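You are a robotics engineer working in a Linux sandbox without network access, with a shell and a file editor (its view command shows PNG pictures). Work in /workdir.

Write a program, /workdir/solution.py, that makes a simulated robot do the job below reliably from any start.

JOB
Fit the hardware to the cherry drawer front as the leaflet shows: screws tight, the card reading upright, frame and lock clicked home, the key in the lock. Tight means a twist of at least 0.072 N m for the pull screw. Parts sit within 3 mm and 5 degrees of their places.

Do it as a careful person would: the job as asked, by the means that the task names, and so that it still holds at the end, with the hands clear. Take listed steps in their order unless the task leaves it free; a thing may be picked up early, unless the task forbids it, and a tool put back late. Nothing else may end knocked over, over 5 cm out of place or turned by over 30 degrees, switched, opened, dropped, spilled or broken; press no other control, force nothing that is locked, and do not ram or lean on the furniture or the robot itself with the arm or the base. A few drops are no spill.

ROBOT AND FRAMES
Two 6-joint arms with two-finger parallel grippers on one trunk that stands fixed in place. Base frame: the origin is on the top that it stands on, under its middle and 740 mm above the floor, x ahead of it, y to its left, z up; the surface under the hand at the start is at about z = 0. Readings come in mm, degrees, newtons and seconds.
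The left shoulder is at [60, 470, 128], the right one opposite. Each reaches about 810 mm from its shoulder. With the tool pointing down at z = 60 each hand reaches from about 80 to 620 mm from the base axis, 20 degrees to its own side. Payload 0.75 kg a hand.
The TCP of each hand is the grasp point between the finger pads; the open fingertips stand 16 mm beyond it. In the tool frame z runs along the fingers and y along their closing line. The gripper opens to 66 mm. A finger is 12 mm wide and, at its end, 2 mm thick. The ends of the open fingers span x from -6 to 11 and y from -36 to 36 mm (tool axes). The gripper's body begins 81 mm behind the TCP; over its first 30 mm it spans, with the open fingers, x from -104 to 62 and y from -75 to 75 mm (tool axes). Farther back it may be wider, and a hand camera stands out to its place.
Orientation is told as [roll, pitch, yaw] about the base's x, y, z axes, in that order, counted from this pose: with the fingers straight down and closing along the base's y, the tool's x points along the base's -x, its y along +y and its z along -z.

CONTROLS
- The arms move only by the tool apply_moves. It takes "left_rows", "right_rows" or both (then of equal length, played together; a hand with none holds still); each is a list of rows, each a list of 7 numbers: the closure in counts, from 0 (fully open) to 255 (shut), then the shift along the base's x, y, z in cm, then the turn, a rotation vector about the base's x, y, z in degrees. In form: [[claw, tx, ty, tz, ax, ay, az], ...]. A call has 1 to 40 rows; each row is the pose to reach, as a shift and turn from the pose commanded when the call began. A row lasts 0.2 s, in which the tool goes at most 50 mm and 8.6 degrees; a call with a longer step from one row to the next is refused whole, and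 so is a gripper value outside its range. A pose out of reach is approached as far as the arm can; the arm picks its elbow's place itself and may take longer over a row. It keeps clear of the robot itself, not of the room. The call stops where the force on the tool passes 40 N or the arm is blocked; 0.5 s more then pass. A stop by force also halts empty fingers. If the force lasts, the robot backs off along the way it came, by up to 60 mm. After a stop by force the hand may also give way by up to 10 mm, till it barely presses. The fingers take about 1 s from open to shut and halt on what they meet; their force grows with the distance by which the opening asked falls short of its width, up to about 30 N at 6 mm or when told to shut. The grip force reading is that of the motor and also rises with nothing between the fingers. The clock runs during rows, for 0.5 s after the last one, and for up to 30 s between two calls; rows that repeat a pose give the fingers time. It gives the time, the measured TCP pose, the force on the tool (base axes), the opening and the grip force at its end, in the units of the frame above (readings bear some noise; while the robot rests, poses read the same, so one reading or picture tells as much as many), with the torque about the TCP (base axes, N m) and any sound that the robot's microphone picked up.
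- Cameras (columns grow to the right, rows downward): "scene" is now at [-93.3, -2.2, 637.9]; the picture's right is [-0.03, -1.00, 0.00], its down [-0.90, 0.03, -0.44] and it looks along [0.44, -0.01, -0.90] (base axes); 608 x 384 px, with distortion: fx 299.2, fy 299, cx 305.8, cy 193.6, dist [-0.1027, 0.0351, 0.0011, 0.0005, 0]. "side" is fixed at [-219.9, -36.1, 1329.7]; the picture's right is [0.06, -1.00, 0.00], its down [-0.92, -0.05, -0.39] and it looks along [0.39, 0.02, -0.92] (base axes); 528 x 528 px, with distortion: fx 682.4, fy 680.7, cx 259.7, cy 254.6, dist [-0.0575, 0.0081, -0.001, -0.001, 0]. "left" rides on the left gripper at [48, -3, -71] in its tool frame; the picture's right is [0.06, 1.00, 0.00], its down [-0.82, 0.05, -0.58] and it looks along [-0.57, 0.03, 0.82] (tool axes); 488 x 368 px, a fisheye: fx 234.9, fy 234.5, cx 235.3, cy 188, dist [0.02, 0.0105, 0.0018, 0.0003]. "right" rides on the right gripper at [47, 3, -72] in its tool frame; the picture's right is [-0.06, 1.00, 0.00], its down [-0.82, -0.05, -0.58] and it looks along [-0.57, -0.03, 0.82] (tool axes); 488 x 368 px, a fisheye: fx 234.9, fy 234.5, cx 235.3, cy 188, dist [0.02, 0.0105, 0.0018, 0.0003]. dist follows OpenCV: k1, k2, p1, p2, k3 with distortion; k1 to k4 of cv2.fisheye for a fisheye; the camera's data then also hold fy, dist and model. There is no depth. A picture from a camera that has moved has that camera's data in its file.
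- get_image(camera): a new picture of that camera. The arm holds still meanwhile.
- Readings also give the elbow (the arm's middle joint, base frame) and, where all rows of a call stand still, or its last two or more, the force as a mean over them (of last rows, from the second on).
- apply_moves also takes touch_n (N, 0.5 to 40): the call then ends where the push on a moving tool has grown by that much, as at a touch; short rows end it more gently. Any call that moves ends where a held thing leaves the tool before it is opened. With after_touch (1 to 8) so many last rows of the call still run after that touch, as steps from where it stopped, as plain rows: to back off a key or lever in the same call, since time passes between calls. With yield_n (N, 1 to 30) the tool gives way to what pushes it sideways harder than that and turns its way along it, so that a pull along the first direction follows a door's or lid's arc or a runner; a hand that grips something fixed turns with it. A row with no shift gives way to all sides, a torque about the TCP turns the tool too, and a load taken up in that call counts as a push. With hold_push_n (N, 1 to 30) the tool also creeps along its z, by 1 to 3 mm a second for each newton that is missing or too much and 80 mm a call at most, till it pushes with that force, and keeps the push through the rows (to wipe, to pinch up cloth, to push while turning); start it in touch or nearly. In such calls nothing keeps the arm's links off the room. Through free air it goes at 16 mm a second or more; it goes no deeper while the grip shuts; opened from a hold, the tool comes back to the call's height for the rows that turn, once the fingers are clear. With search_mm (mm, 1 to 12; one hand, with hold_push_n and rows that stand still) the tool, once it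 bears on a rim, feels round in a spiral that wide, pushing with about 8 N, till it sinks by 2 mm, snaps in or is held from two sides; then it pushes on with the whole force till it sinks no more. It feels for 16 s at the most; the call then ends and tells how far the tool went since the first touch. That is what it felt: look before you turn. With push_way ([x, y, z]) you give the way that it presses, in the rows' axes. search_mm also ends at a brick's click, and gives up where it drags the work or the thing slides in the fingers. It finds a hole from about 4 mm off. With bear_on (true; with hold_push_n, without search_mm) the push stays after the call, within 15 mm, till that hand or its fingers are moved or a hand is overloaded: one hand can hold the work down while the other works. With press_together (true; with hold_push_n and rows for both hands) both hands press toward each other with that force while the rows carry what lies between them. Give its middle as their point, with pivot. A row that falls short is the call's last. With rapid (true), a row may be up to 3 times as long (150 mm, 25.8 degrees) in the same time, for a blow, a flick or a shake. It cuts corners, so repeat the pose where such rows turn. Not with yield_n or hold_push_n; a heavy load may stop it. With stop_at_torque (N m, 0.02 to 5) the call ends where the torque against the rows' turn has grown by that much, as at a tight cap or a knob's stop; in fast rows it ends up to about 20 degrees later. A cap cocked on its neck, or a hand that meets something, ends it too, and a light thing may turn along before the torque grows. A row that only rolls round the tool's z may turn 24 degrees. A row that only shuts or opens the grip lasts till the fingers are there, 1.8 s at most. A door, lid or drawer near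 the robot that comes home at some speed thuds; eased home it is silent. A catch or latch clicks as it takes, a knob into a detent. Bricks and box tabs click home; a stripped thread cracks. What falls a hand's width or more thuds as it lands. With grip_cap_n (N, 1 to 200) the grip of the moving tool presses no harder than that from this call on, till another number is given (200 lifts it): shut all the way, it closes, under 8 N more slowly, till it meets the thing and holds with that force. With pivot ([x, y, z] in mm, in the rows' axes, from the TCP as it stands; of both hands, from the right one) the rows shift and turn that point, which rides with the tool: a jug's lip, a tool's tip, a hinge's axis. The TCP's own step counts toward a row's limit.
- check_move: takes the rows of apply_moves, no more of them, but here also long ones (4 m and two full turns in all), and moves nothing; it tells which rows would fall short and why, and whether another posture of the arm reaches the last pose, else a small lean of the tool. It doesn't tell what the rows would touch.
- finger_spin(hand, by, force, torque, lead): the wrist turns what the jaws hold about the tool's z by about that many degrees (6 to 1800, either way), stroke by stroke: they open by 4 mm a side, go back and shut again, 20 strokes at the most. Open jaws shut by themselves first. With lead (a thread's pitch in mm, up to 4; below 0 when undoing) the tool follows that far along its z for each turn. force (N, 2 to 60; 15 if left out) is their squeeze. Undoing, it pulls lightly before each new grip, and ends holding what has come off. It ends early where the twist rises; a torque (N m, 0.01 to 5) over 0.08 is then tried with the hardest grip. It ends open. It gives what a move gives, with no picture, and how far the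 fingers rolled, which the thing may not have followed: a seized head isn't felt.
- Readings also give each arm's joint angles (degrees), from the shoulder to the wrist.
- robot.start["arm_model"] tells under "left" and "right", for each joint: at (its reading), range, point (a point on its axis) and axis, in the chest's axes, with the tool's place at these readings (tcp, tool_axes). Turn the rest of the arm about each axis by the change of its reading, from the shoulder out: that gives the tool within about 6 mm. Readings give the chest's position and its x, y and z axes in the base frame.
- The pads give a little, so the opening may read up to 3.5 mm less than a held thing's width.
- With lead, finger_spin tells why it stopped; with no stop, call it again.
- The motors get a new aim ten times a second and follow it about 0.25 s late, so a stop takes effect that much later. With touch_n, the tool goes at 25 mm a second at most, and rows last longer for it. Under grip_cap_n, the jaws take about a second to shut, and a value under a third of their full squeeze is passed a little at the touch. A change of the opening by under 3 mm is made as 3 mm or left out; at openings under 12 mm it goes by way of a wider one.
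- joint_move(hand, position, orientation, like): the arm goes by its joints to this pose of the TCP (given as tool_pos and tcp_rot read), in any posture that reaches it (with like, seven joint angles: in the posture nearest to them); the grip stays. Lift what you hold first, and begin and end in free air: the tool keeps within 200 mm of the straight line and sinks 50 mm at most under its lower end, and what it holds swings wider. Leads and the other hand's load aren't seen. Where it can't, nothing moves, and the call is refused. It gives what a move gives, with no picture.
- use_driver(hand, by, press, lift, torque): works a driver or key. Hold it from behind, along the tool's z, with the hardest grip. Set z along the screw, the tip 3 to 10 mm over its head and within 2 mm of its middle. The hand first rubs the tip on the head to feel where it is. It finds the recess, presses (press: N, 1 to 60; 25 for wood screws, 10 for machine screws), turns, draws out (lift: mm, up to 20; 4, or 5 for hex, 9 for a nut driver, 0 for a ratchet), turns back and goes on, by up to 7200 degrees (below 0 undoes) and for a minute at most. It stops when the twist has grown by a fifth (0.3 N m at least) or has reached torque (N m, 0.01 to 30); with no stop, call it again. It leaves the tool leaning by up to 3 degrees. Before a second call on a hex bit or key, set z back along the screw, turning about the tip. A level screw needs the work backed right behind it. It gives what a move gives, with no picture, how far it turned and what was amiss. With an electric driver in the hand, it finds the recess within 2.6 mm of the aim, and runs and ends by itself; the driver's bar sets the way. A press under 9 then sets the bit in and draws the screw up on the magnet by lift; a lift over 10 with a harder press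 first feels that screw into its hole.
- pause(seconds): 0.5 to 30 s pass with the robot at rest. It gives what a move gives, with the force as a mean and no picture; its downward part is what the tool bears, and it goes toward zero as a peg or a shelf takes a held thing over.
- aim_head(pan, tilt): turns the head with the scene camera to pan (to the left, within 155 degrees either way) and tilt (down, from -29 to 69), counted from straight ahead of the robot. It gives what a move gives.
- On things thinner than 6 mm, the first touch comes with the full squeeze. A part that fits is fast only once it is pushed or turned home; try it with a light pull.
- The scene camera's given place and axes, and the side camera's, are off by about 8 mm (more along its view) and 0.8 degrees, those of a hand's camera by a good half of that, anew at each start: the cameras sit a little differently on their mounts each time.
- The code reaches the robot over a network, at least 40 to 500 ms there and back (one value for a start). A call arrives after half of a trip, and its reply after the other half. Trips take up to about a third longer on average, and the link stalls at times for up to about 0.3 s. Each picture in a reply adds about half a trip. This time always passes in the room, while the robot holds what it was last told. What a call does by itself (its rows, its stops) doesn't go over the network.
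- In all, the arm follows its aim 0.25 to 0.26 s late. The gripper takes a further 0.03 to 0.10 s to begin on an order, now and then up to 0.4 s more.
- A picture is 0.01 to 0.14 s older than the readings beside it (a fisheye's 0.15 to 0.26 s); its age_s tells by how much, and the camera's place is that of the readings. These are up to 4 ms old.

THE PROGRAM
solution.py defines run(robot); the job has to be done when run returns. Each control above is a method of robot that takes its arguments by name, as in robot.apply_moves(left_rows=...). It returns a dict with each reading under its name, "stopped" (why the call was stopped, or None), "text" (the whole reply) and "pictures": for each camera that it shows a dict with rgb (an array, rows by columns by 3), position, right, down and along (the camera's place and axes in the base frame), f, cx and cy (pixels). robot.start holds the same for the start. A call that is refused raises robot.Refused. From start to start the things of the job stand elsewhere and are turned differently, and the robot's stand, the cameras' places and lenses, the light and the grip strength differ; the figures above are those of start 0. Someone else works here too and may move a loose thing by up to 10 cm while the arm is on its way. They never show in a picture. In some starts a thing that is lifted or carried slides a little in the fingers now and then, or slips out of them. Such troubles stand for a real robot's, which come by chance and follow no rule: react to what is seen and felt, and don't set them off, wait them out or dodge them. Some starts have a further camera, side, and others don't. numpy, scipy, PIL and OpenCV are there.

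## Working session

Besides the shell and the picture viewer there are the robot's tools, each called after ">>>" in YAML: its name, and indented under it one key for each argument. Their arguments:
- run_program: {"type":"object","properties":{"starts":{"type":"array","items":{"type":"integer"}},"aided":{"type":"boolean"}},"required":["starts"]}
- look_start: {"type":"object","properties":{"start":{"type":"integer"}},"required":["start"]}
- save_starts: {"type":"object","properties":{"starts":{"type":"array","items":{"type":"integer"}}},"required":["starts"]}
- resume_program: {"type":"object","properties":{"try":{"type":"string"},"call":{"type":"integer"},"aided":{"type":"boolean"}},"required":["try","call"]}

Start 0 reads:
time_s: 0.0
left_tool_pos: [393.2, 270.8, 215.3]
left_tcp_rot: [0.3, 0.5, -0.1]
left_contact_force: [-1.0, 0.0, -0.9]
left_moment: [0.02, 0.04, 0.0]
left_grip_width: 66.0
left_grasp_force: 0.0
left_joint angles: [30.9, 5.9, 0.0, 85.1, 0.0, 89.6, 30.8]
left_elbow: [137.1, 424.1, 420.0]
right_tool_pos: [348.7, -62.8, 212.6]
right_tcp_rot: [-0.7, 0.5, 0.1]
right_contact_force: [-0.6, 0.1, -0.9]
right_moment: [0.03, 0.03, 0.0]
right_grip_width: 66.0
right_grasp_force: 0.1
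right_joint angles: [54.7, 31.7, 0.0, 46.7, 0.0, 102.5, 54.6]
right_elbow: [180.0, -300.1, 352.0]
chest position: [0.2, -0.0, 128.0]
chest axes: [[1.0, 0.0, 0.0], [0.0, 1.0, 0.0], [0.0, 0.0, 1.0]]
head pan, tilt: [-1.9, 63.8]
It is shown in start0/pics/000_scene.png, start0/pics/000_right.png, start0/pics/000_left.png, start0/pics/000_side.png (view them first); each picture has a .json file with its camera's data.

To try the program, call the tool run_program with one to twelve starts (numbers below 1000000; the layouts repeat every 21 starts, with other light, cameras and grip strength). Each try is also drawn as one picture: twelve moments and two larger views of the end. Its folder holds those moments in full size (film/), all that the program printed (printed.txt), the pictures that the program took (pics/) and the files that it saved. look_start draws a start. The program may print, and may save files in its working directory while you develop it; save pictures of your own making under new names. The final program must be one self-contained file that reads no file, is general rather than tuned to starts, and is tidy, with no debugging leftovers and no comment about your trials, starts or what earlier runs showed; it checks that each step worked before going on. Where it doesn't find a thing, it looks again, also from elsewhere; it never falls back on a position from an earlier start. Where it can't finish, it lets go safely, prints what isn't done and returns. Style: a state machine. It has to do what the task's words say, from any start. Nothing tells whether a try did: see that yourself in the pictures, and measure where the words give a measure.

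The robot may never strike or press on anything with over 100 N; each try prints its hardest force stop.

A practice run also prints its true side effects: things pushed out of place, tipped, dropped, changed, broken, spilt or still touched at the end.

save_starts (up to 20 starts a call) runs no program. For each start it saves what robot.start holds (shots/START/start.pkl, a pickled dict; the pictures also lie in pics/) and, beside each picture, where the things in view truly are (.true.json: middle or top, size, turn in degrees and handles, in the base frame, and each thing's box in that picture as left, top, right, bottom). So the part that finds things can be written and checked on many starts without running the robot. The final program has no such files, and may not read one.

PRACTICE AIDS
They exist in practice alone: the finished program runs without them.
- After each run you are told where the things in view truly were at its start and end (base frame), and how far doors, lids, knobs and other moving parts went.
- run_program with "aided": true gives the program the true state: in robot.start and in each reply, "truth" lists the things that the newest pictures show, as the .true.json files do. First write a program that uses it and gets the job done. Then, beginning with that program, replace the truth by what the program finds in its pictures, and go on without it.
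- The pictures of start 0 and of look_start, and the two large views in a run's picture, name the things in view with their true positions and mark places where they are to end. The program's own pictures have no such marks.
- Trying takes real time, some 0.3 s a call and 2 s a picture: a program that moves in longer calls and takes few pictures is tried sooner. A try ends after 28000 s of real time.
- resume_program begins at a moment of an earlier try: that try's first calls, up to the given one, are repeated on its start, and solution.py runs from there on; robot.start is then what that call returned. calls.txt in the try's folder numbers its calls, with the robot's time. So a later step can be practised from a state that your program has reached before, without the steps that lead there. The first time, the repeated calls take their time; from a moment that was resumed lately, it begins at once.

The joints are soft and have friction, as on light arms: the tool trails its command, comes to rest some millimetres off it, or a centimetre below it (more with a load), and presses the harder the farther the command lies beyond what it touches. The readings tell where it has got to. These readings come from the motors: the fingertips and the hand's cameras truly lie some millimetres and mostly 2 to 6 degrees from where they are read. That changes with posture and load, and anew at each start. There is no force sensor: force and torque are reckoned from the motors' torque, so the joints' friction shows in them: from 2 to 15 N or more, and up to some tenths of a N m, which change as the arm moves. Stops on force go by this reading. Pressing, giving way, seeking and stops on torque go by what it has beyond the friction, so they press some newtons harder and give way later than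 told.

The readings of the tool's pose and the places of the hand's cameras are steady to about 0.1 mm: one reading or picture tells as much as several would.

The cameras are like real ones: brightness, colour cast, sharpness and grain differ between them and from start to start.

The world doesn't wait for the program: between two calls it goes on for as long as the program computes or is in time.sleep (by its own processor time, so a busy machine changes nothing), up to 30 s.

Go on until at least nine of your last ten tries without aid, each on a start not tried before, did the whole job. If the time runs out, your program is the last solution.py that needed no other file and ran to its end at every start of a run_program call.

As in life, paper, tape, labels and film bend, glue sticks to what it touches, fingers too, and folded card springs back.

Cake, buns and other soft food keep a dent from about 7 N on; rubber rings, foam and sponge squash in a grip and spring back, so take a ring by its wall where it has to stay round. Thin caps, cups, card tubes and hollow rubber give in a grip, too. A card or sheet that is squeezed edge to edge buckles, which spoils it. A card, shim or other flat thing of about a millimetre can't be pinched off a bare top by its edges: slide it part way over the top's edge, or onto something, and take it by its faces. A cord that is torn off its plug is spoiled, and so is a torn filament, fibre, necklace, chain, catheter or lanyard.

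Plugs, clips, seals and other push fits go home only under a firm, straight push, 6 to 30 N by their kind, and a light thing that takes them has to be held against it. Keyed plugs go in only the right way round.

```bash
cd /workdir; ls -laR . | head -50; for f in start0/pics/*.json; do echo $f; cat $f; echo; done; nproc; free -g; python3 -c "import cv2, numpy, scipy; print(cv2.__version__, numpy.__version__, scipy.__version__)"; pip list 2>/dev/null
```

```text
.:
total 16
drwxr-xr-x  4 agent agent 4096 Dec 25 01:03 .
drwxr-xr-x 22 root  root  4096 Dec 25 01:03 ..
drwxr-xr-x  2 agent agent 4096 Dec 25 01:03 pics
drwxr-xr-x  3 agent agent 4096 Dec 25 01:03 start0

./pics:
total 8
drwxr-xr-x 2 agent agent 4096 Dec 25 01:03 .
drwxr-xr-x 4 agent agent 4096 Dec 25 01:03 ..

./start0:
total 12
drwxr-xr-x 3 agent agent 4096 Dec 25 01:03 .
drwxr-xr-x 4 agent agent 4096 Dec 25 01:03 ..
drwxr-xr-x 2 agent agent 4096 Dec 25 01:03 pics

./start0/pics:
total 1220
drwxr-xr-x 2 agent agent   4096 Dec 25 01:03 .
drwxr-xr-x 3 agent agent   4096 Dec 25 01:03 ..
-rw-r--r-- 1 agent agent    267 Jan  1  1970 000_left.json
-rw-r--r-- 1 agent agent 220309 Jan  1  1970 000_left.png
-rw-r--r-- 1 agent agent    270 Jan  1  1970 000_right.json
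-rw-r--r-- 1 agent agent 255168 Jan  1  1970 000_right.png
-rw-r--r-- 1 agent agent    273 Jan  1  1970 000_scene.json
-rw-r--r-- 1 agent agent 311001 Jan  1  1970 000_scene.png
-rw-r--r-- 1 agent agent    274 Jan  1  1970 000_side.json
-rw-r--r-- 1 agent agent 432318 Jan  1  1970 000_side.png
start0/pics/000_left.json
{"position": [346.2, 268.4, 285.7], "right": [-0.0595, 0.9983, 0.0059], "down": [0.8211, 0.0456, 0.569], "along": [0.5676, 0.0386, -0.8224], "f": 234.9, "cx": 235.3, "cy": 188.0, "fy": 234.5, "dist": [0.02, 0.0105, 0.0018, 0.0003], "model": "fisheye", "age_s": 0.185}
start0/pics/000_right.json
{"position": [302.1, -58.1, 284.3], "right": [0.0577, 0.9982, -0.0128], "down": [0.8216, -0.0402, 0.5686], "along": [0.5671, -0.0434, -0.8225], "f": 234.9, "cx": 235.3, "cy": 188.0, "fy": 234.5, "dist": [0.02, 0.0105, 0.0018, 0.0003], "model": "fisheye", "age_s": 0.189}
start0/pics/000_scene.json
{"position": [-93.3, -2.2, 637.9], "right": [-0.0329, -0.9995, 0.0], "down": [-0.8969, 0.0295, -0.4413], "along": [0.4411, -0.0145, -0.8973], "f": 299.2, "cx": 305.8, "cy": 193.6, "fy": 299.0, "dist": [-0.1027, 0.0351, 0.0011, 0.0005, 0], "model": "radial", "age_s": 0.018}
start0/pics/000_side.json
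{"position": [-219.9, -36.1, 1329.7], "right": [0.0578, -0.9983, 0.0], "down": [-0.9177, -0.0531, -0.3937], "along": [0.393, 0.0227, -0.9193], "f": 682.4, "cx": 259.7, "cy": 254.6, "fy": 680.7, "dist": [-0.0575, 0.0081, -0.001, -0.001, 0], "model": "radial", "age_s": 0.103}
2
               total        used        free      shared  buff/cache   available
Mem:               3           0           3           0           0           3
Swap:              0           0           0
4.12.0 2.3.5 1.16.1
```

View /workdir/start0/pics/000_scene.png

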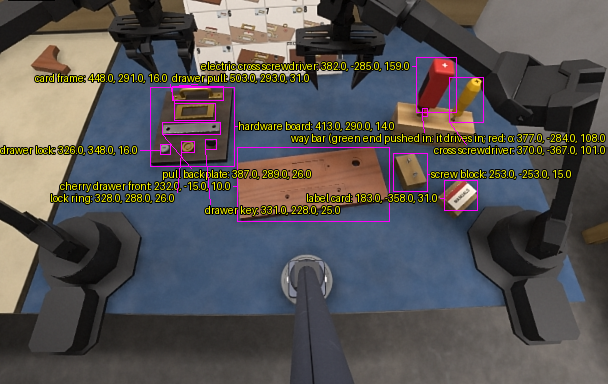

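View /workdir/start0/pics/000_right.png

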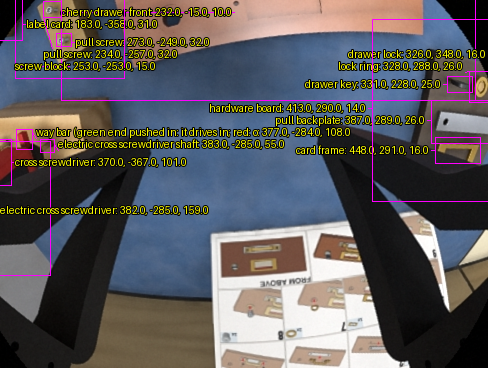

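View /workdir/start0/pics/000_left.png

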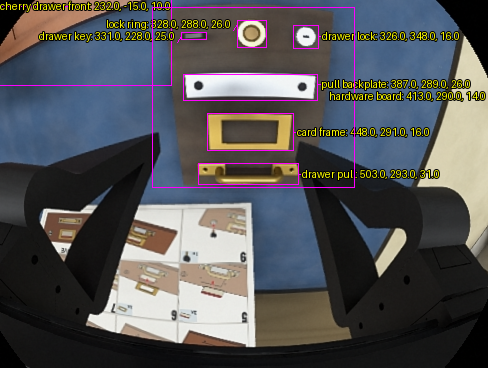

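View /workdir/start0/pics/000_side.png

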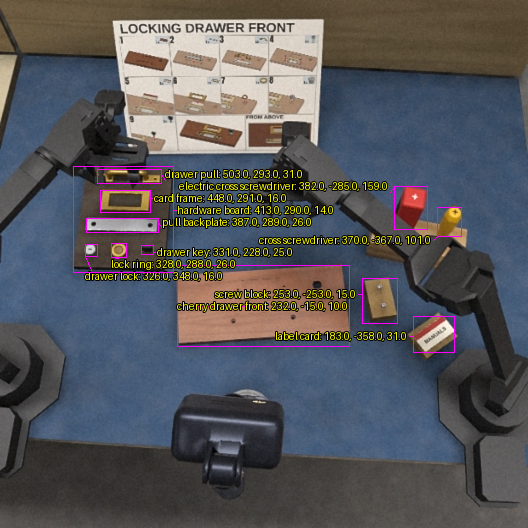

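>>> save_starts:
  starts: [0,1,2,3,4,5,6,7,8,9,10,11,12,13,14,15,16,17,18,19]

```text
shots/0: start.pkl, pics/000_scene.true.json, pics/000_right.true.json, pics/000_left.true.json, pics/000_side.true.json
shots/1: start.pkl, pics/000_scene.true.json, pics/000_right.true.json, pics/000_left.true.json, pics/000_side.true.json
shots/2: start.pkl, pics/000_scene.true.json, pics/000_right.true.json, pics/000_left.true.json, pics/000_side.true.json
shots/3: start.pkl, pics/000_scene.true.json, pics/000_right.true.json, pics/000_left.true.json, pics/000_side.true.json
shots/4: start.pkl, pics/000_scene.true.json, pics/000_right.true.json, pics/000_left.true.json, pics/000_side.true.json
shots/5: start.pkl, pics/000_scene.true.json, pics/000_right.true.json, pics/000_left.true.json, pics/000_side.true.json
shots/6: start.pkl, pics/000_scene.true.json, pics/000_right.true.json, pics/000_left.true.json, pics/000_side.true.json
shots/7: start.pkl, pics/000_scene.true.json, pics/000_right.true.json, pics/000_left.true.json, pics/000_side.true.json
shots/8: start.pkl, pics/000_scene.true.json, pics/000_right.true.json, pics/000_left.true.json, pics/000_side.true.json
shots/9: start.pkl, pics/000_scene.true.json, pics/000_right.true.json, pics/000_left.true.json, pics/000_side.true.json
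shots/10: start.pkl, pics/000_scene.true.json, pics/000_right.true.json, pics/000_left.true.json, pics/000_side.true.json
shots/11: start.pkl, pics/000_scene.true.json, pics/000_right.true.json, pics/000_left.true.json, pics/000_side.true.json
shots/12: start.pkl, pics/000_scene.true.json, pics/000_right.true.json, pics/000_left.true.json, pics/000_side.true.json
shots/13: start.pkl, pics/000_scene.true.json, pics/000_right.true.json, pics/000_left.true.json, pics/000_side.true.json
shots/14: start.pkl, pics/000_scene.true.json, pics/000_right.true.json, pics/000_left.true.json, pics/000_side.true.json
shots/15: start.pkl, pics/000_scene.true.json, pics/000_right.true.json, pics/000_left.true.json, pics/000_side.true.json
shots/16: start.pkl, pics/000_scene.true.json, pics/000_right.true.json, pics/000_left.true.json, pics/000_side.true.json
shots/17: start.pkl, pics/000_scene.true.json, pics/000_right.true.json, pics/000_left.true.json, pics/000_side.true.json
shots/18: start.pkl, pics/000_scene.true.json, pics/000_right.true.json, pics/000_left.true.json, pics/000_side.true.json
shots/19: start.pkl, pics/000_scene.true.json, pics/000_right.true.json, pics/000_left.true.json, pics/000_side.true.json
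```

```bash
cd /workdir; ls shots/0 shots/0/pics; python3 -c "
import pickle,json
s=pickle.load(open('shots/0/start.pkl','rb'))
for k,v in s.items():
    if k=='pictures':
        for c,p in v.items(): print(c,{kk:(vv if kk!='rgb' else vv.shape) for kk,vv in p.items()})
    else: print(k,':',v)
"; python3 -c "
import json
seen=set()
for c in ['scene','side','left','right']:
    d=json.load(open(f'shots/0/pics/000_{c}.true.json'))
    for t in (d if isinstance(d,list) else d.get('things',d)):
        if t['name'] in seen: continue
        print(c,t)
    seen|={t['name'] for t in d}
"
```

```text
shots/0:
pics
start.pkl

shots/0/pics:
000_left.json
000_left.png
000_left.true.json
000_right.json
000_right.png
000_right.true.json
000_scene.json
000_scene.png
000_scene.true.json
000_side.json
000_side.png
000_side.true.json
stopped : None
text : time_s: 0.0
left_tool_pos: [393.2, 270.8, 215.3]
left_tcp_rot: [0.3, 0.5, -0.1]
left_contact_force: [-1.0, 0.0, -0.9]
left_moment: [0.02, 0.04, 0.0]
left_grip_width: 66.0
left_grasp_force: 0.0
left_joint angles: [30.9, 5.9, 0.0, 85.1, 0.0, 89.6, 30.8]
left_elbow: [137.1, 424.1, 420.0]
right_tool_pos: [348.7, -62.8, 212.6]
right_tcp_rot: [-0.7, 0.5, 0.1]
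right_contact_force: [-0.6, 0.1, -0.9]
right_moment: [0.03, 0.03, 0.0]
right_grip_width: 66.0
right_grasp_force: 0.1
right_joint angles: [54.7, 31.7, 0.0, 46.7, 0.0, 102.5, 54.6]
right_elbow: [180.0, -300.1, 352.0]
chest position: [0.2, -0.0, 128.0]
chest axes: [[1.0, 0.0, 0.0], [0.0, 1.0, 0.0], [0.0, 0.0, 1.0]]
head pan, tilt: [-1.9, 63.8]
time_s : 0.0
left_tool_pos : [393.2, 270.8, 215.3]
left_tcp_rot : [0.3, 0.5, -0.1]
left_contact_force : [-1.0, 0.0, -0.9]
left_moment : [0.02, 0.04, 0.0]
left_grip_width : 66.0
left_grasp_force : 0.0
left_joint angles : [30.9, 5.9, 0.0, 85.1, 0.0, 89.6, 30.8]
left_elbow : [137.1, 424.1, 420.0]
right_tool_pos : [348.7, -62.8, 212.6]
right_tcp_rot : [-0.7, 0.5, 0.1]
right_contact_force : [-0.6, 0.1, -0.9]
right_moment : [0.03, 0.03, 0.0]
right_grip_width : 66.0
right_grasp_force : 0.1
right_joint angles : [54.7, 31.7, 0.0, 46.7, 0.0, 102.5, 54.6]
right_elbow : [180.0, -300.1, 352.0]
chest position : [0.2, -0.0, 128.0]
chest axes : [[1.0, 0.0, 0.0], [0.0, 1.0, 0.0], [0.0, 0.0, 1.0]]
head pan, tilt : [-1.9, 63.8]
scene {'position': array([-93.3,  -2.2, 637.9]), 'right': array([-0.0329, -0.9995,  0.    ]), 'down': array([-0.8969,  0.0295, -0.4413]), 'along': array([ 0.4411, -0.0145, -0.8973]), 'f': 299.2, 'cx': 305.8, 'cy': 193.6, 'fy': 299.0, 'dist': array([-0.1027,  0.0351,  0.0011,  0.0005,  0.    ]), 'model': 'radial', 'age_s': 0.018, 'rgb': (384, 608, 3)}
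right {'position': array([302.1, -58.1, 284.3]), 'right': array([ 0.0577,  0.9982, -0.0128]), 'down': array([ 0.8216, -0.0402,  0.5686]), 'along': array([ 0.5671, -0.0434, -0.8225]), 'f': 234.9, 'cx': 235.3, 'cy': 188.0, 'fy': 234.5, 'dist': array([0.02  , 0.0105, 0.0018, 0.0003]), 'model': 'fisheye', 'age_s': 0.189, 'rgb': (368, 488, 3)}
left {'position': array([346.2, 268.4, 285.7]), 'right': array([-0.0595,  0.9983,  0.0059]), 'down': array([0.8211, 0.0456, 0.569 ]), 'along': array([ 0.5676,  0.0386, -0.8224]), 'f': 234.9, 'cx': 235.3, 'cy': 188.0, 'fy': 234.5, 'dist': array([0.02  , 0.0105, 0.0018, 0.0003]), 'model': 'fisheye', 'age_s': 0.185, 'rgb': (368, 488, 3)}
side {'position': array([-219.9,  -36.1, 1329.7]), 'right': array([ 0.0578, -0.9983,  0.    ]), 'down': array([-0.9177, -0.0531, -0.3937]), 'along': array([ 0.393 ,  0.0227, -0.9193]), 'f': 682.4, 'cx': 259.7, 'cy': 254.6, 'fy': 680.7, 'dist': array([-0.0575,  0.0081, -0.001 , -0.001 ,  0.    ]), 'model': 'radial', 'age_s': 0.103, 'rgb': (528, 528, 3)}
arm_model : {'left': {'at': [30.87, 5.94, 0.0, 85.08, 0.02, 89.57, 30.77], 'range': [[-175.0, 175.0], [-104.0, 70.0], [0.0, 0.0], [2.0, 178.0], [-175.0, 175.0], [-105.0, 126.0], [-175.0, 175.0]], 'point': [[60.0, 470.0, -48.0], [60.0, 470.0, 0.0], [60.0, 470.0, 0.0], [137.5, 423.7, 292.3], [309.1, 321.1, 288.7], [394.9, 269.8, 287.0], [394.0, 270.3, 182.2]], 'axis': [[0.0, 0.0, -1.0], [0.5131, 0.8583, 0.0], [0.0, 0.0, 0.0], [0.5131, 0.8583, 0.0], [-0.8582, 0.5131, 0.0177], [0.5131, 0.8583, -0.0003], [0.0089, -0.005, 0.9999]], 'slides': [False, False, False, False, False, False, False], 'tcp': [393.2, 270.8, 87.2], 'tool_axes': [[-1.0, 0.0009, 0.0081], [0.0009, 1.0, 0.005], [-0.0081, 0.005, -1.0]]}, 'right': {'at': [54.68, 31.7, 0.0, 46.7, 0.02, 102.51, 54.56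], 'range': [[-175.0, 175.0], [-104.0, 70.0], [0.0, 0.0], [2.0, 178.0], [-175.0, 175.0], [-105.0, 126.0], [-175.0, 175.0]], 'point': [[60.0, -470.0, -48.0], [60.0, -470.0, 0.0], [60.0, -470.0, 0.0], [180.4, -300.1, 224.0], [293.7, -140.2, 264.2], [350.4, -60.3, 284.3], [349.4, -61.6, 179.6]], 'axis': [[0.0, 0.0, 1.0], [-0.8159, 0.5782, 0.0], [0.0, 0.0, 0.0], [-0.8159, 0.5782, 0.0], [0.5664, 0.7992, 0.2011], [-0.8159, 0.5781, 0.0004], [-0.0094, -0.0126, -0.9999]], 'slides': [False, False, False, False, False, False, False], 'tcp': [348.5, -62.8, 84.6], 'tool_axes': [[-1.0, -0.0013, 0.0087], [-0.0014, 0.9999, -0.0126], [-0.0086, -0.0126, -0.9999]]}}
scene {'name': 'cherry drawer front', 'centre': [232.0, -15.0, 10.0], 'size': [340.0, 144.0, 19.0], 'yaw': -83.0, 'tilt': 0, 'foot_top_z': [0.0, 19.0], 'box': [237, 147, 389, 221]}
scene {'name': 'pull backplate', 'centre': [387.0, 289.0, 26.0], 'size': [150.0, 28.0, 3.0], 'yaw': -88.0, 'tilt': 0, 'foot_top_z': [24.0, 27.0], 'box': [162, 122, 220, 134]}
scene {'name': 'drawer pull', 'centre': [503.0, 293.0, 31.0], 'size': [140.0, 18.0, 41.0], 'yaw': -88.0, 'tilt': 0, 'foot_top_z': [10.0, 52.0], 'box': [172, 86, 223, 100]}
scene {'name': 'label card', 'centre': [183.0, -358.0, 31.0], 'size': [76.0, 38.0, 2.0], 'yaw': -52.0, 'tilt': 0, 'foot_top_z': [30.0, 32.0], 'box': [444, 180, 477, 210]}
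scene {'name': 'lock ring', 'centre': [328.0, 288.0, 26.0], 'size': [30.0, 30.0, 4.0], 'yaw': -88.0, 'tilt': 0, 'foot_top_z': [24.0, 28.0], 'box': [181, 141, 194, 152]}
scene {'name': 'drawer key', 'centre': [331.0, 228.0, 25.0], 'size': [24.0, 6.0, 44.0], 'yaw': -88.0, 'tilt': 3, 'foot_top_z': [3.0, 47.0], 'box': [205, 139, 216, 149]}
scene {'name': 'pull screw', 'centre': [234.0, -257.0, 32.0], 'size': [9.0, 9.0, 22.0], 'yaw': -78.0, 'tilt': 0, 'foot_top_z': [21.0, 43.0]}
scene {'name': 'pull screw', 'centre': [273.0, -249.0, 32.0], 'size': [9.0, 9.0, 22.0], 'yaw': -78.0, 'tilt': 0, 'foot_top_z': [21.0, 43.0]}
scene {'name': 'card frame', 'centre': [448.0, 291.0, 16.0], 'size': [104.0, 48.0, 13.0], 'yaw': -88.0, 'tilt': 0, 'foot_top_z': [9.0, 22.0], 'box': [174, 103, 215, 120]}
scene {'name': 'drawer lock', 'centre': [326.0, 348.0, 16.0], 'size': [24.0, 24.0, 24.0], 'yaw': -88.0, 'tilt': 0, 'foot_top_z': [4.0, 28.0], 'box': [160, 144, 170, 154]}
scene {'name': 'hardware board', 'centre': [413.0, 290.0, 14.0], 'size': [190.0, 240.0, 27.0], 'yaw': -88.0, 'tilt': 0, 'foot_top_z': [0.0, 27.0], 'box': [150, 87, 234, 166]}
scene {'name': 'electric cross screwdriver', 'centre': [382.0, -285.0, 159.0], 'size': [42.0, 42.0, 134.0], 'yaw': -99.0, 'tilt': 0, 'foot_top_z': [92.0, 226.0], 'box': [416, 57, 456, 112]}
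scene {'name': 'way bar (green end pushed in: it drives in; red: o', 'centre': [377.0, -284.0, 108.0], 'moves': 'slides', 'axis': [-0.99, 0.16, -0.01], 'now': 5.0, 'shut_open': [-5.0, 5.0], 'box': [422, 108, 427, 116]}
scene {'name': 'electric cross screwdriver shaft', 'centre': [383.0, -285.0, 55.0], 'moves': 'turns', 'axis': [-0.01, 0.0, 1.0], 'pivot': [383.0, -285.0, 6.0], 'now': -0.0, 'shut_open': [0.0, 360.0]}
scene {'name': 'screw block', 'centre': [253.0, -253.0, 15.0], 'size': [50.0, 80.0, 30.0], 'yaw': -78.0, 'tilt': 0, 'foot_top_z': [0.0, 30.0], 'box': [393, 153, 427, 191]}
scene {'name': 'cross screwdriver', 'centre': [370.0, -367.0, 101.0], 'size': [32.0, 28.0, 190.0], 'yaw': -99.0, 'tilt': 1, 'foot_top_z': [6.0, 196.0], 'box': [449, 77, 483, 122]}Traceback (most recent call last):
  File "<string>", line 9, in <module>
    seen|={t['name'] for t in d}
           ~^^^^^^^^
TypeError: string indices must be integers, not 'str'
```

```bash
cd /workdir; python3 -c "
import json
d=json.load(open('shots/0/pics/000_side.true.json'))
print({k:(v if k!='things' else len(v)) for k,v in d.items()})
for t in d['things']: print(t)
print()
for s in range(20):
    import os
    print(s, sorted(f for f in os.listdir(f'shots/{s}/pics') if f.endswith('png')))
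    T={}
    for c in ['scene','side','left','right']:
        d=json.load(open(f'shots/{s}/pics/000_{c}.true.json'))
        for t in d['things']:
            T[(t['name'],tuple(t['centre']))]=t
    for k,t in sorted(T.items()):
        print('   ',t['name'][:28],t['centre'],t.get('size',''),t.get('yaw',''),t.get('now',''))
" > /tmp/o.txt; head -120 /tmp/o.txt
python3 -c "
from PIL import Image
ims=[Image.open(f'/workdir/shots/{s}/pics/000_scene.png') for s in range(12)]
W,H=ims[0].size
M=Image.new('RGB',(W*3,H*4))
for i,im in enumerate(ims): M.paste(im,((i%3)*W,(i//3)*H))
M.save('/tmp/m.png')
im=Image.open('/workdir/shots/0/pics/000_side.png').crop((100,10,340,160)).resize((1440,900),Image.BICUBIC); im.save('/tmp/l.png')
"
```

```text
{'time_s': 0.0, 'things': 16}
{'name': 'cherry drawer front', 'centre': [232.0, -15.0, 10.0], 'size': [340.0, 144.0, 19.0], 'yaw': -83.0, 'tilt': 0, 'foot_top_z': [0.0, 19.0], 'box': [177, 265, 349, 346]}
{'name': 'pull backplate', 'centre': [387.0, 289.0, 26.0], 'size': [150.0, 28.0, 3.0], 'yaw': -88.0, 'tilt': 0, 'foot_top_z': [24.0, 27.0], 'box': [86, 218, 158, 232]}
{'name': 'drawer pull', 'centre': [503.0, 293.0, 31.0], 'size': [140.0, 18.0, 41.0], 'yaw': -88.0, 'tilt': 0, 'foot_top_z': [10.0, 52.0], 'box': [97, 169, 161, 183]}
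{'name': 'label card', 'centre': [183.0, -358.0, 31.0], 'size': [76.0, 38.0, 2.0], 'yaw': -52.0, 'tilt': 0, 'foot_top_z': [30.0, 32.0], 'box': [413, 316, 454, 352]}
{'name': 'lock ring', 'centre': [328.0, 288.0, 26.0], 'size': [30.0, 30.0, 4.0], 'yaw': -88.0, 'tilt': 0, 'foot_top_z': [24.0, 28.0], 'box': [111, 243, 126, 257]}
{'name': 'drawer key', 'centre': [331.0, 228.0, 25.0], 'size': [24.0, 6.0, 44.0], 'yaw': -88.0, 'tilt': 3, 'foot_top_z': [3.0, 47.0], 'box': [141, 245, 153, 254]}
{'name': 'pull screw', 'centre': [234.0, -257.0, 32.0], 'size': [9.0, 9.0, 22.0], 'yaw': -78.0, 'tilt': 0, 'foot_top_z': [21.0, 43.0]}
{'name': 'pull screw', 'centre': [273.0, -249.0, 32.0], 'size': [9.0, 9.0, 22.0], 'yaw': -78.0, 'tilt': 0, 'foot_top_z': [21.0, 43.0]}
{'name': 'card frame', 'centre': [448.0, 291.0, 16.0], 'size': [104.0, 48.0, 13.0], 'yaw': -88.0, 'tilt': 0, 'foot_top_z': [9.0, 22.0], 'box': [100, 190, 150, 212]}
{'name': 'drawer lock', 'centre': [326.0, 348.0, 16.0], 'size': [24.0, 24.0, 24.0], 'yaw': -88.0, 'tilt': 0, 'foot_top_z': [4.0, 28.0], 'box': [85, 244, 97, 256]}
{'name': 'hardware board', 'centre': [413.0, 290.0, 14.0], 'size': [190.0, 240.0, 27.0], 'yaw': -88.0, 'tilt': 0, 'foot_top_z': [0.0, 27.0], 'box': [73, 166, 173, 272]}
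{'name': 'electric cross screwdriver', 'centre': [382.0, -285.0, 159.0], 'size': [42.0, 42.0, 134.0], 'yaw': -99.0, 'tilt': 0, 'foot_top_z': [92.0, 226.0], 'box': [394, 186, 427, 229]}
{'name': 'way bar (green end pushed in: it drives in; red: o', 'centre': [377.0, -284.0, 108.0], 'moves': 'slides', 'axis': [-0.99, 0.16, -0.01], 'now': 5.0, 'shut_open': [-5.0, 5.0]}
{'name': 'electric cross screwdriver shaft', 'centre': [383.0, -285.0, 55.0], 'moves': 'turns', 'axis': [-0.01, 0.0, 1.0], 'pivot': [383.0, -285.0, 6.0], 'now': -0.0, 'shut_open': [0.0, 360.0]}
{'name': 'screw block', 'centre': [253.0, -253.0, 15.0], 'size': [50.0, 80.0, 30.0], 'yaw': -78.0, 'tilt': 0, 'foot_top_z': [0.0, 30.0], 'box': [362, 278, 397, 323]}
{'name': 'cross screwdriver', 'centre': [370.0, -367.0, 101.0], 'size': [32.0, 28.0, 190.0], 'yaw': -99.0, 'tilt': 1, 'foot_top_z': [6.0, 196.0], 'box': [437, 207, 461, 236]}

0 ['000_left.png', '000_right.png', '000_scene.png', '000_side.png']
    card frame [448.0, 291.0, 16.0] [104.0, 48.0, 13.0] -88.0 
    cherry drawer front [232.0, -15.0, 10.0] [340.0, 144.0, 19.0] -83.0 
    cross screwdriver [370.0, -367.0, 101.0] [32.0, 28.0, 190.0] -99.0 
    drawer key [331.0, 228.0, 25.0] [24.0, 6.0, 44.0] -88.0 
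    drawer lock [326.0, 348.0, 16.0] [24.0, 24.0, 24.0] -88.0 
    drawer pull [503.0, 293.0, 31.0] [140.0, 18.0, 41.0] -88.0 
    electric cross screwdriver [382.0, -285.0, 159.0] [42.0, 42.0, 134.0] -99.0 
    electric cross screwdriver s [383.0, -285.0, 55.0]   -0.0
    hardware board [413.0, 290.0, 14.0] [190.0, 240.0, 27.0] -88.0 
    label card [183.0, -358.0, 31.0] [76.0, 38.0, 2.0] -52.0 
    lock ring [328.0, 288.0, 26.0] [30.0, 30.0, 4.0] -88.0 
    pull backplate [387.0, 289.0, 26.0] [150.0, 28.0, 3.0] -88.0 
    pull screw [234.0, -257.0, 32.0] [9.0, 9.0, 22.0] -78.0 
    pull screw [273.0, -249.0, 32.0] [9.0, 9.0, 22.0] -78.0 
    screw block [253.0, -253.0, 15.0] [50.0, 80.0, 30.0] -78.0 
    way bar (green end pushed in [377.0, -284.0, 108.0]   5.0
1 ['000_left.png', '000_right.png', '000_scene.png', '000_side.png']
    card frame [463.0, 300.0, 16.0] [104.0, 48.0, 13.0] -87.0 
    cherry drawer front [230.0, -6.0, 10.0] [340.0, 144.0, 19.0] -100.0 
    drawer key [347.0, 235.0, 25.0] [24.0, 6.0, 44.0] -87.0 
    drawer lock [341.0, 355.0, 16.0] [24.0, 24.0, 24.0] -87.0 
    drawer pull [518.0, 303.0, 31.0] [140.0, 18.0, 41.0] -87.0 
    electric cross screwdriver [377.0, -309.0, 159.0] [42.0, 42.0, 134.0] -89.0 
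    electric cross screwdriver s [378.0, -309.0, 55.0]   -0.0
    hardware board [428.0, 298.0, 14.0] [190.0, 240.0, 27.0] -87.0 
    label card [285.0, -395.0, 31.0] [76.0, 38.0, 2.0] -99.0 
    lock ring [343.0, 295.0, 26.0] [30.0, 30.0, 4.0] -87.0 
    pull backplate [402.0, 297.0, 26.0] [150.0, 28.0, 3.0] -87.0 
    pull screw [193.0, -251.0, 32.0] [9.0, 9.0, 22.0] -101.0 
    pull screw [232.0, -259.0, 32.0] [9.0, 9.0, 22.0] -101.0 
    screw block [213.0, -255.0, 15.0] [50.0, 80.0, 30.0] -101.0 
    tool block [379.0, -351.0, 35.0] [190.0, 70.0, 70.0] -89.0 
    way bar (green end pushed in [372.0, -309.0, 108.0]   5.0
2 ['000_left.png', '000_right.png', '000_scene.png', '000_side.png']
    card frame [409.0, 260.0, 16.0] [104.0, 48.0, 13.0] -97.0 
    cherry drawer front [312.0, -54.0, 10.0] [340.0, 144.0, 19.0] -99.0 
    cross screwdriver [485.0, -351.0, 101.0] [32.0, 28.0, 190.0] -116.0 
    drawer key [284.0, 214.0, 25.0] [24.0, 6.0, 44.0] -97.0 
    drawer lock [297.0, 333.0, 16.0] [24.0, 24.0, 24.0] -97.0 
    drawer pull [464.0, 254.0, 31.0] [140.0, 18.0, 41.0] -97.0 
    electric cross screwdriver [520.0, -276.0, 159.0] [42.0, 42.0, 134.0] -116.0 
    electric cross screwdriver s [521.0, -276.0, 55.0]   -0.0
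    hardware board [374.0, 264.0, 14.0] [190.0, 240.0, 27.0] -97.0 
    label card [138.0, -329.0, 31.0] [76.0, 38.0, 2.0] -53.0 
    lock ring [290.0, 273.0, 26.0] [30.0, 30.0, 4.0] -97.0 
    pull backplate [349.0, 267.0, 26.0] [150.0, 28.0, 3.0] -97.0 
    pull screw [331.0, -298.0, 32.0] [9.0, 9.0, 22.0] -106.0 
    pull screw [370.0, -310.0, 32.0] [9.0, 9.0, 22.0] -106.0 
    screw block [350.0, -304.0, 15.0] [50.0, 80.0, 30.0] -106.0 
    way bar (green end pushed in [516.0, -274.0, 108.0]   5.0
3 ['000_left.png', '000_right.png', '000_scene.png', '000_side.png']
    card frame [259.0, 253.0, 16.0] [104.0, 48.0, 13.0] -82.0 
    cherry drawer front [288.0, -52.0, 10.0] [340.0, 144.0, 19.0] -87.0 
    cross screwdriver [483.0, -380.0, 101.0] [32.0, 28.0, 190.0] -80.0 
    drawer key [150.0, 176.0, 25.0] [24.0, 6.0, 44.0] -82.0 
    drawer lock [131.0, 295.0, 16.0] [24.0, 24.0, 24.0] -82.0 
    drawer pull [313.0, 261.0, 31.0] [140.0, 18.0, 41.0] -82.0 
    electric cross screwdriver [467.0, -298.0, 159.0] [42.0, 42.0, 134.0] -80.0 
    electric cross screwdriver s [468.0, -298.0, 55.0]   -0.0
    hardware board [224.0, 248.0, 14.0] [190.0, 240.0, 27.0] -82.0 
    label card [312.0, -425.0, 31.0] [76.0, 38.0, 2.0] -101.0 
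    lock ring [140.0, 235.0, 26.0] [30.0, 30.0, 4.0] -82.0 
    pull backplate [198.0, 244.0, 26.0] [150.0, 28.0, 3.0] -82.0 
    pull screw [343.0, -302.0, 32.0] [9.0, 9.0, 22.0] -79.0 
    pull screw [382.0, -295.0, 32.0] [9.0, 9.0, 22.0] -79.0 
    screw block [363.0, -298.0, 15.0] [50.0, 80.0, 30.0] -79.0 
    way bar (green end pushed in [463.0, -299.0, 108.0]   5.0
4 ['000_left.png', '000_right.png', '000_scene.png', '000_side.png']
    card frame [349.0, 310.0, 16.0] [104.0, 48.0, 13.0] -58.0 
    cherry drawer front [262.0, -42.0, 10.0] [340.0, 144.0, 19.0] -92.0 
    cross screwdriver [452.0, -305.0, 101.0] [32.0, 28.0, 190.0] -123.0 
    drawer key [279.0, 197.0, 25.0] [24.0, 6.0, 44.0] -58.0 
    drawer lock [215.0, 298.0, 16.0] [24.0, 24.0, 24.0] -58.0 
    drawer pull [396.0, 339.0, 31.0] [140.0, 18.0, 41.0] -58.0 
    electric cross screwdriver [497.0, -235.0, 159.0] [42.0, 42.0, 134.0] -123.0 
    electric cross screwdriver s [497.0, -235.0, 55.0]   -0.0
    hardware board [319.0, 292.0, 14.0] [190.0, 240.0, 27.0] -58.0 
    label card [188.0, -380.0, 31.0] [76.0, 38.0, 2.0] -74.0 
    lock ring [247.0, 247.0, 26.0] [30.0, 30.0, 4.0] -58.0 
    pull backplate [297.0, 278.0, 26.0] [150.0, 28.0, 3.0] -58.0 
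    pull screw [245.0, -263.0, 32.0] [9.0, 9.0, 22.0] -99.0 
    pull screw [284.0, -270.0, 32.0] [9.0, 9.0, 22.0] -99.0 
    screw block [264.0, -266.0, 15.0] [50.0, 80.0, 30.0] -99.0 
    way bar (green end pushed in [493.0, -233.0, 108.0]   5.0
5 ['000_left.png', '000_right.png', '000_scene.png', '000_side.png']
    card frame [373.0, 268.0, 16.0] [104.0, 48.0, 13.0] -92.0 
    cherry drawer front [316.0, -47.0, 10.0] [340.0, 144.0, 19.0] -112.0 
    drawer front leaflet [685.0, -48.0, 133.0] [420.0, 193.0, 265.0] -84.0 
    drawer key [252.0, 213.0, 25.0] [24.0, 6.0, 44.0] -92.0 
    drawer lock [256.0, 333.0, 16.0] [24.0, 24.0, 24.0] -92.0 
    drawer pull [428.0, 266.0, 31.0] [140.0, 18.0, 41.0] -92.0 
    electric cross screwdriver [444.0, -309.0, 159.0] [42.0, 42.0, 134.0] -94.0 
    electric cross screwdriver s [445.0, -309.0, 55.0]   -0.0
    hardware board [338.0, 270.0, 14.0] [190.0, 240.0, 27.0] -92.0 
    label card [176.0, -336.0, 31.0] [76.0, 38.0, 2.0] -55.0 
    lock ring [253.0, 273.0, 26.0] [30.0, 30.0, 4.0] -92.0 
    pull backplate [312.0, 271.0, 26.0] [150.0, 28.0, 3.0] -92.0 
    pull screw [263.0, -298.0, 32.0] [9.0, 9.0, 22.0] -96.0 
    pull screw [303.0, -302.0, 32.0] [9.0, 9.0, 22.0] -96.0 
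    screw block [283.0, -300.0, 15.0] [50.0, 80.0, 30.0] -96.0 
    way bar (green end pushed in [440.0, -308.0, 108.0]   5.0
```

View /tmp/m.png

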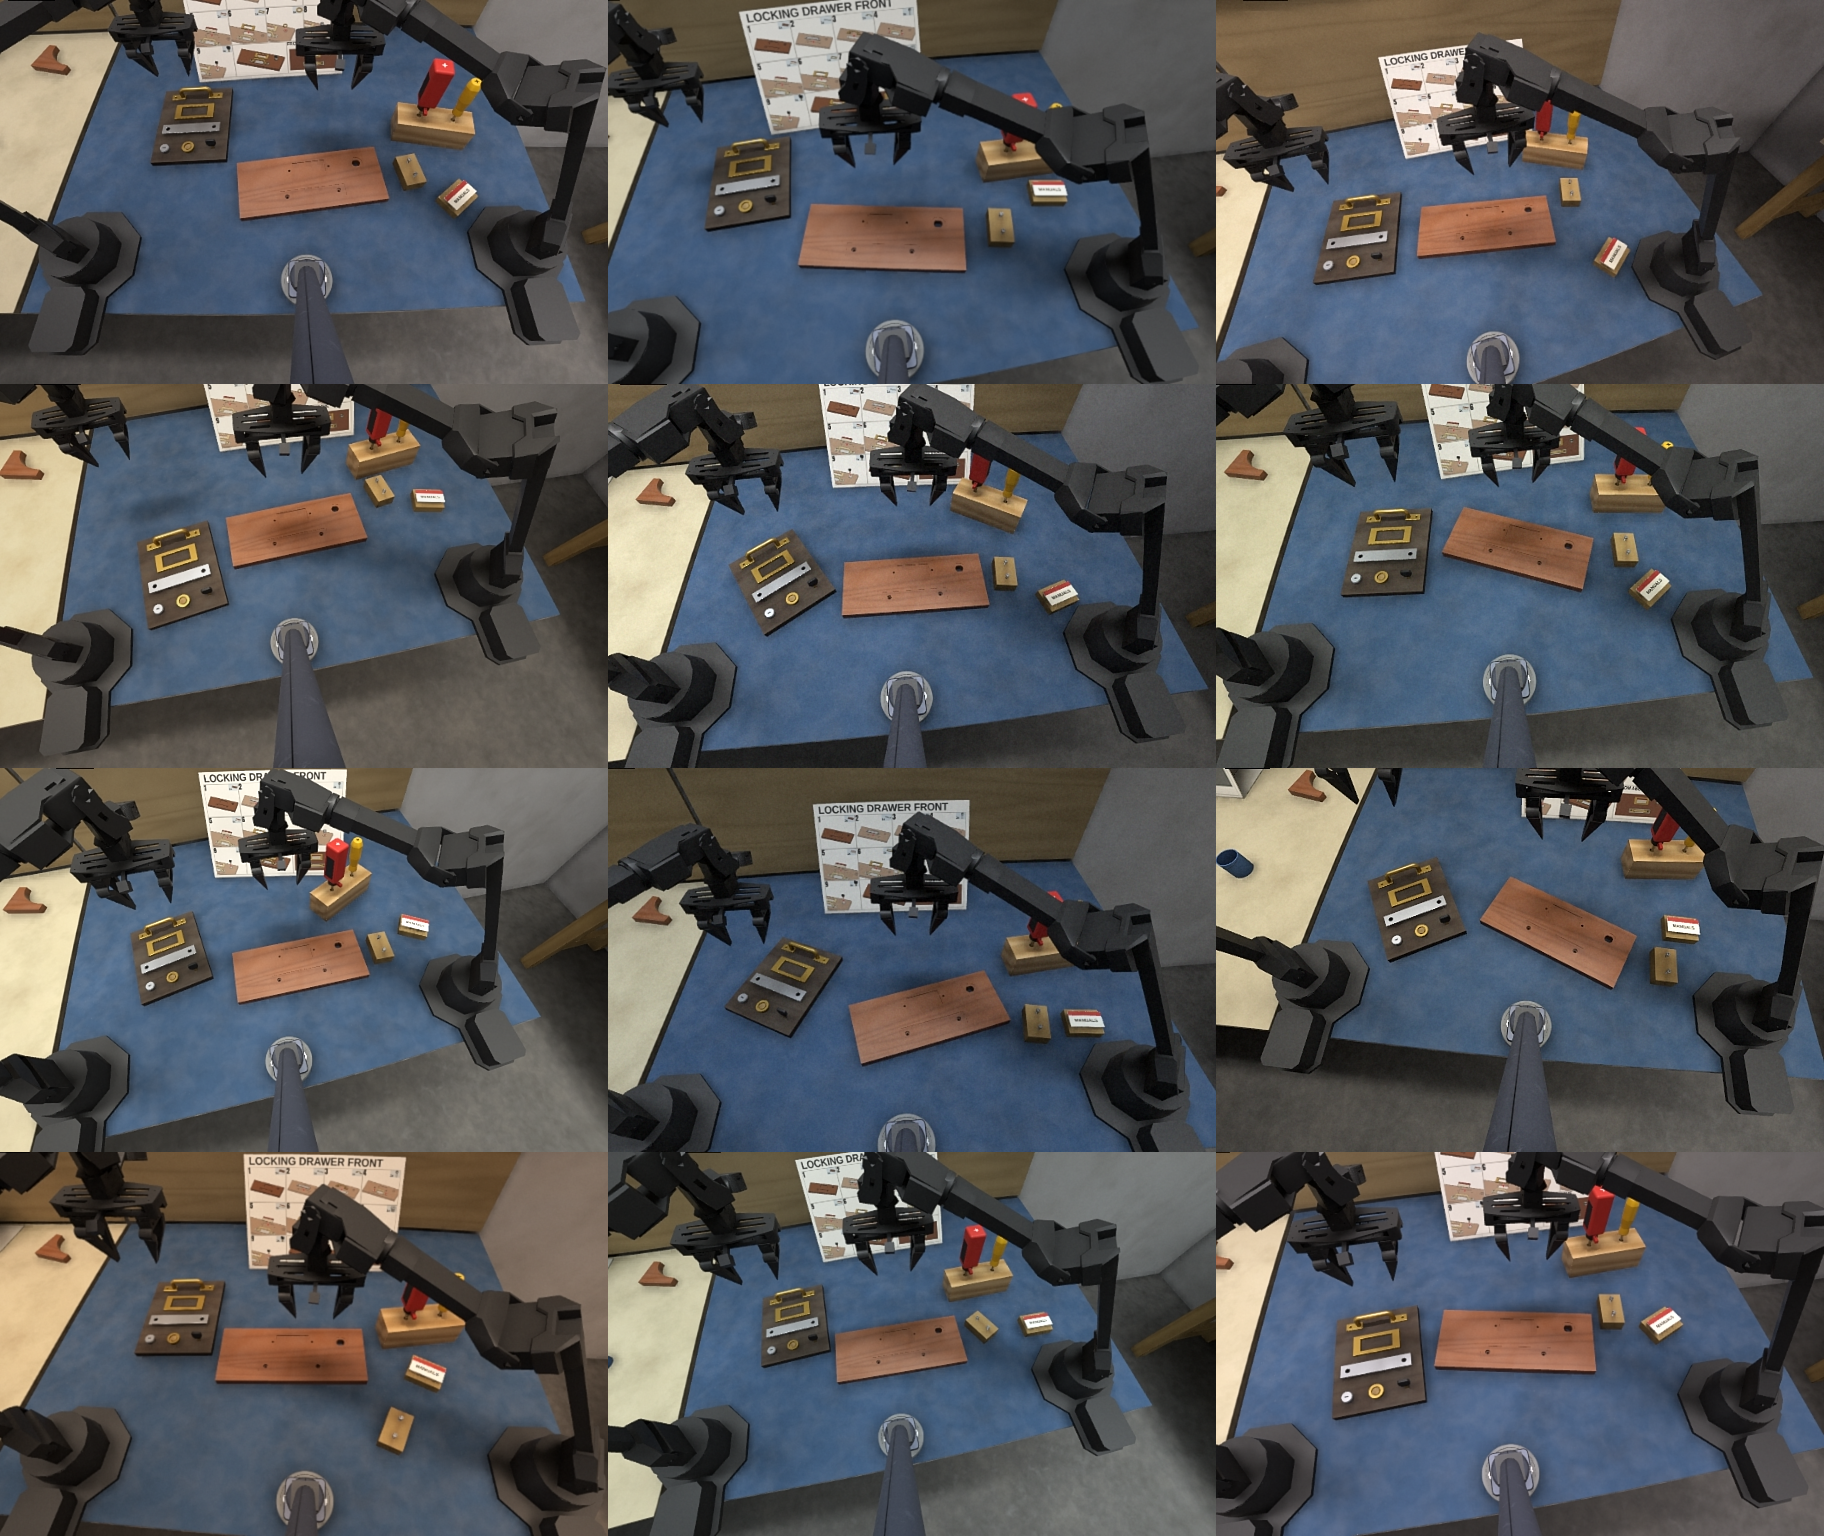

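View /tmp/l.png

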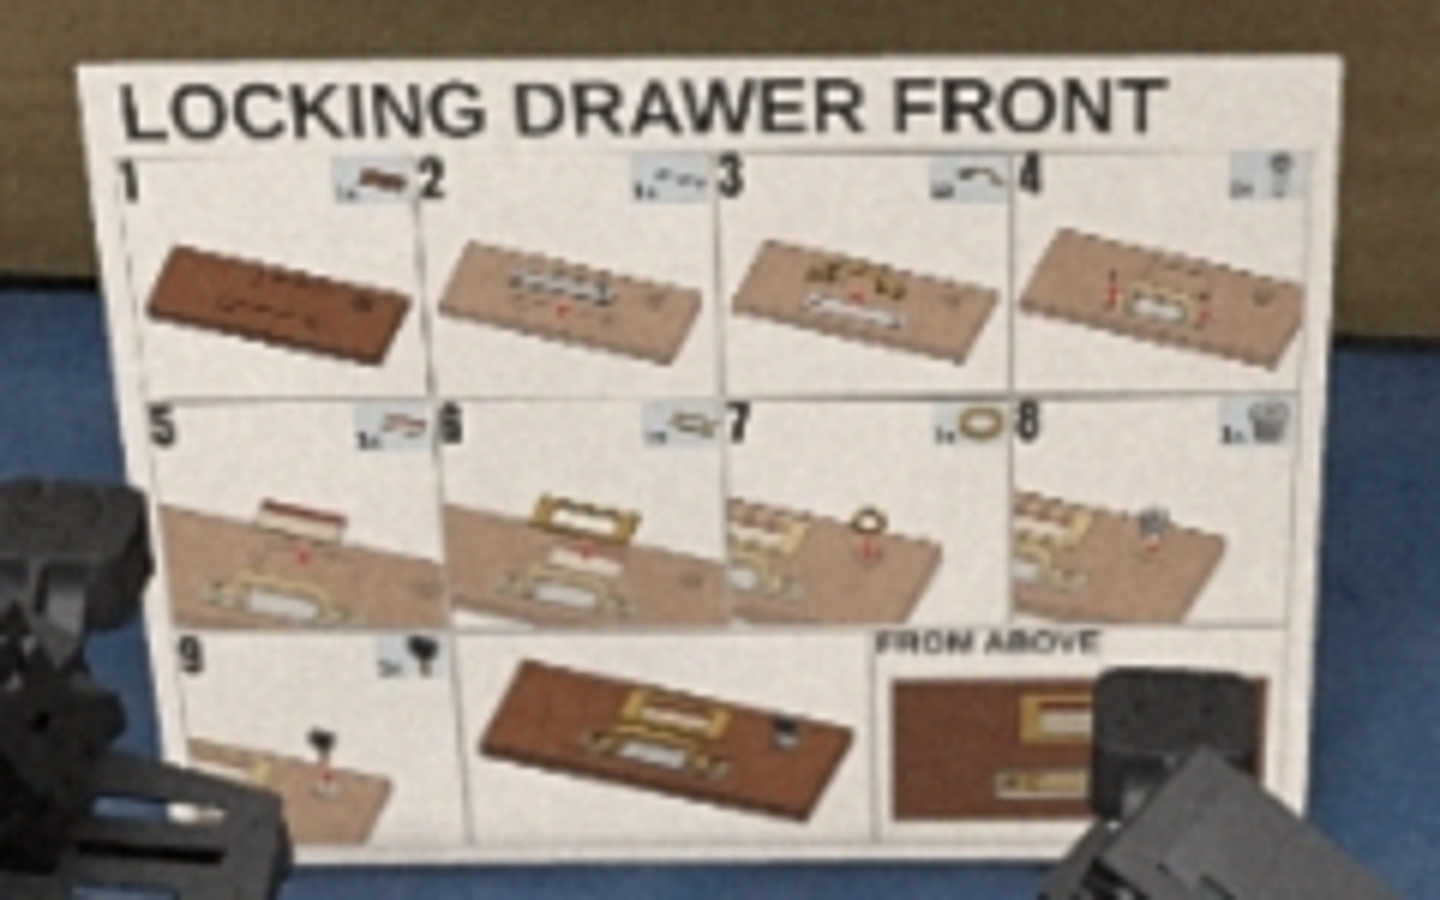

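>>> look_start:
  start: 1

```text
time_s: 0.0
left_tool_pos: [445.5, 359.7, 214.6]
left_tcp_rot: [0.3, 0.6, 0.0]
left_contact_force: [1.2, -1.1, -0.2]
left_moment: [-0.02, -0.08, 0.01]
left_grip_width: 65.9
left_grasp_force: 0.0
left_joint angles: [16.0, 8.5, 0.0, 81.8, -0.1, 90.4, 15.9]
left_elbow: [159.2, 441.1, 416.1]
right_tool_pos: [289.7, -15.2, 212.8]
right_tcp_rot: [-0.8, 0.4, 0.0]
right_contact_force: [-1.5, -1.4, -1.3]
right_moment: [0.07, -0.01, -0.01]
right_grip_width: 65.9
right_grasp_force: 0.0
right_joint angles: [63.2, 35.2, 0.0, 40.6, 0.0, 105.1, 63.1]
right_elbow: [160.0, -271.9, 339.0]
chest position: [0.1, 0.1, 128.0]
chest axes: [[1.0, 0.0, 0.0], [0.0, 1.0, 0.0], [0.0, 0.0, 1.0]]
head pan, tilt: [-8.9, 57.2]
pictures: runs/002_start1/pics/000_scene.png, runs/002_start1/pics/000_right.png, runs/002_start1/pics/000_left.png, runs/002_start1/pics/000_side.png
```

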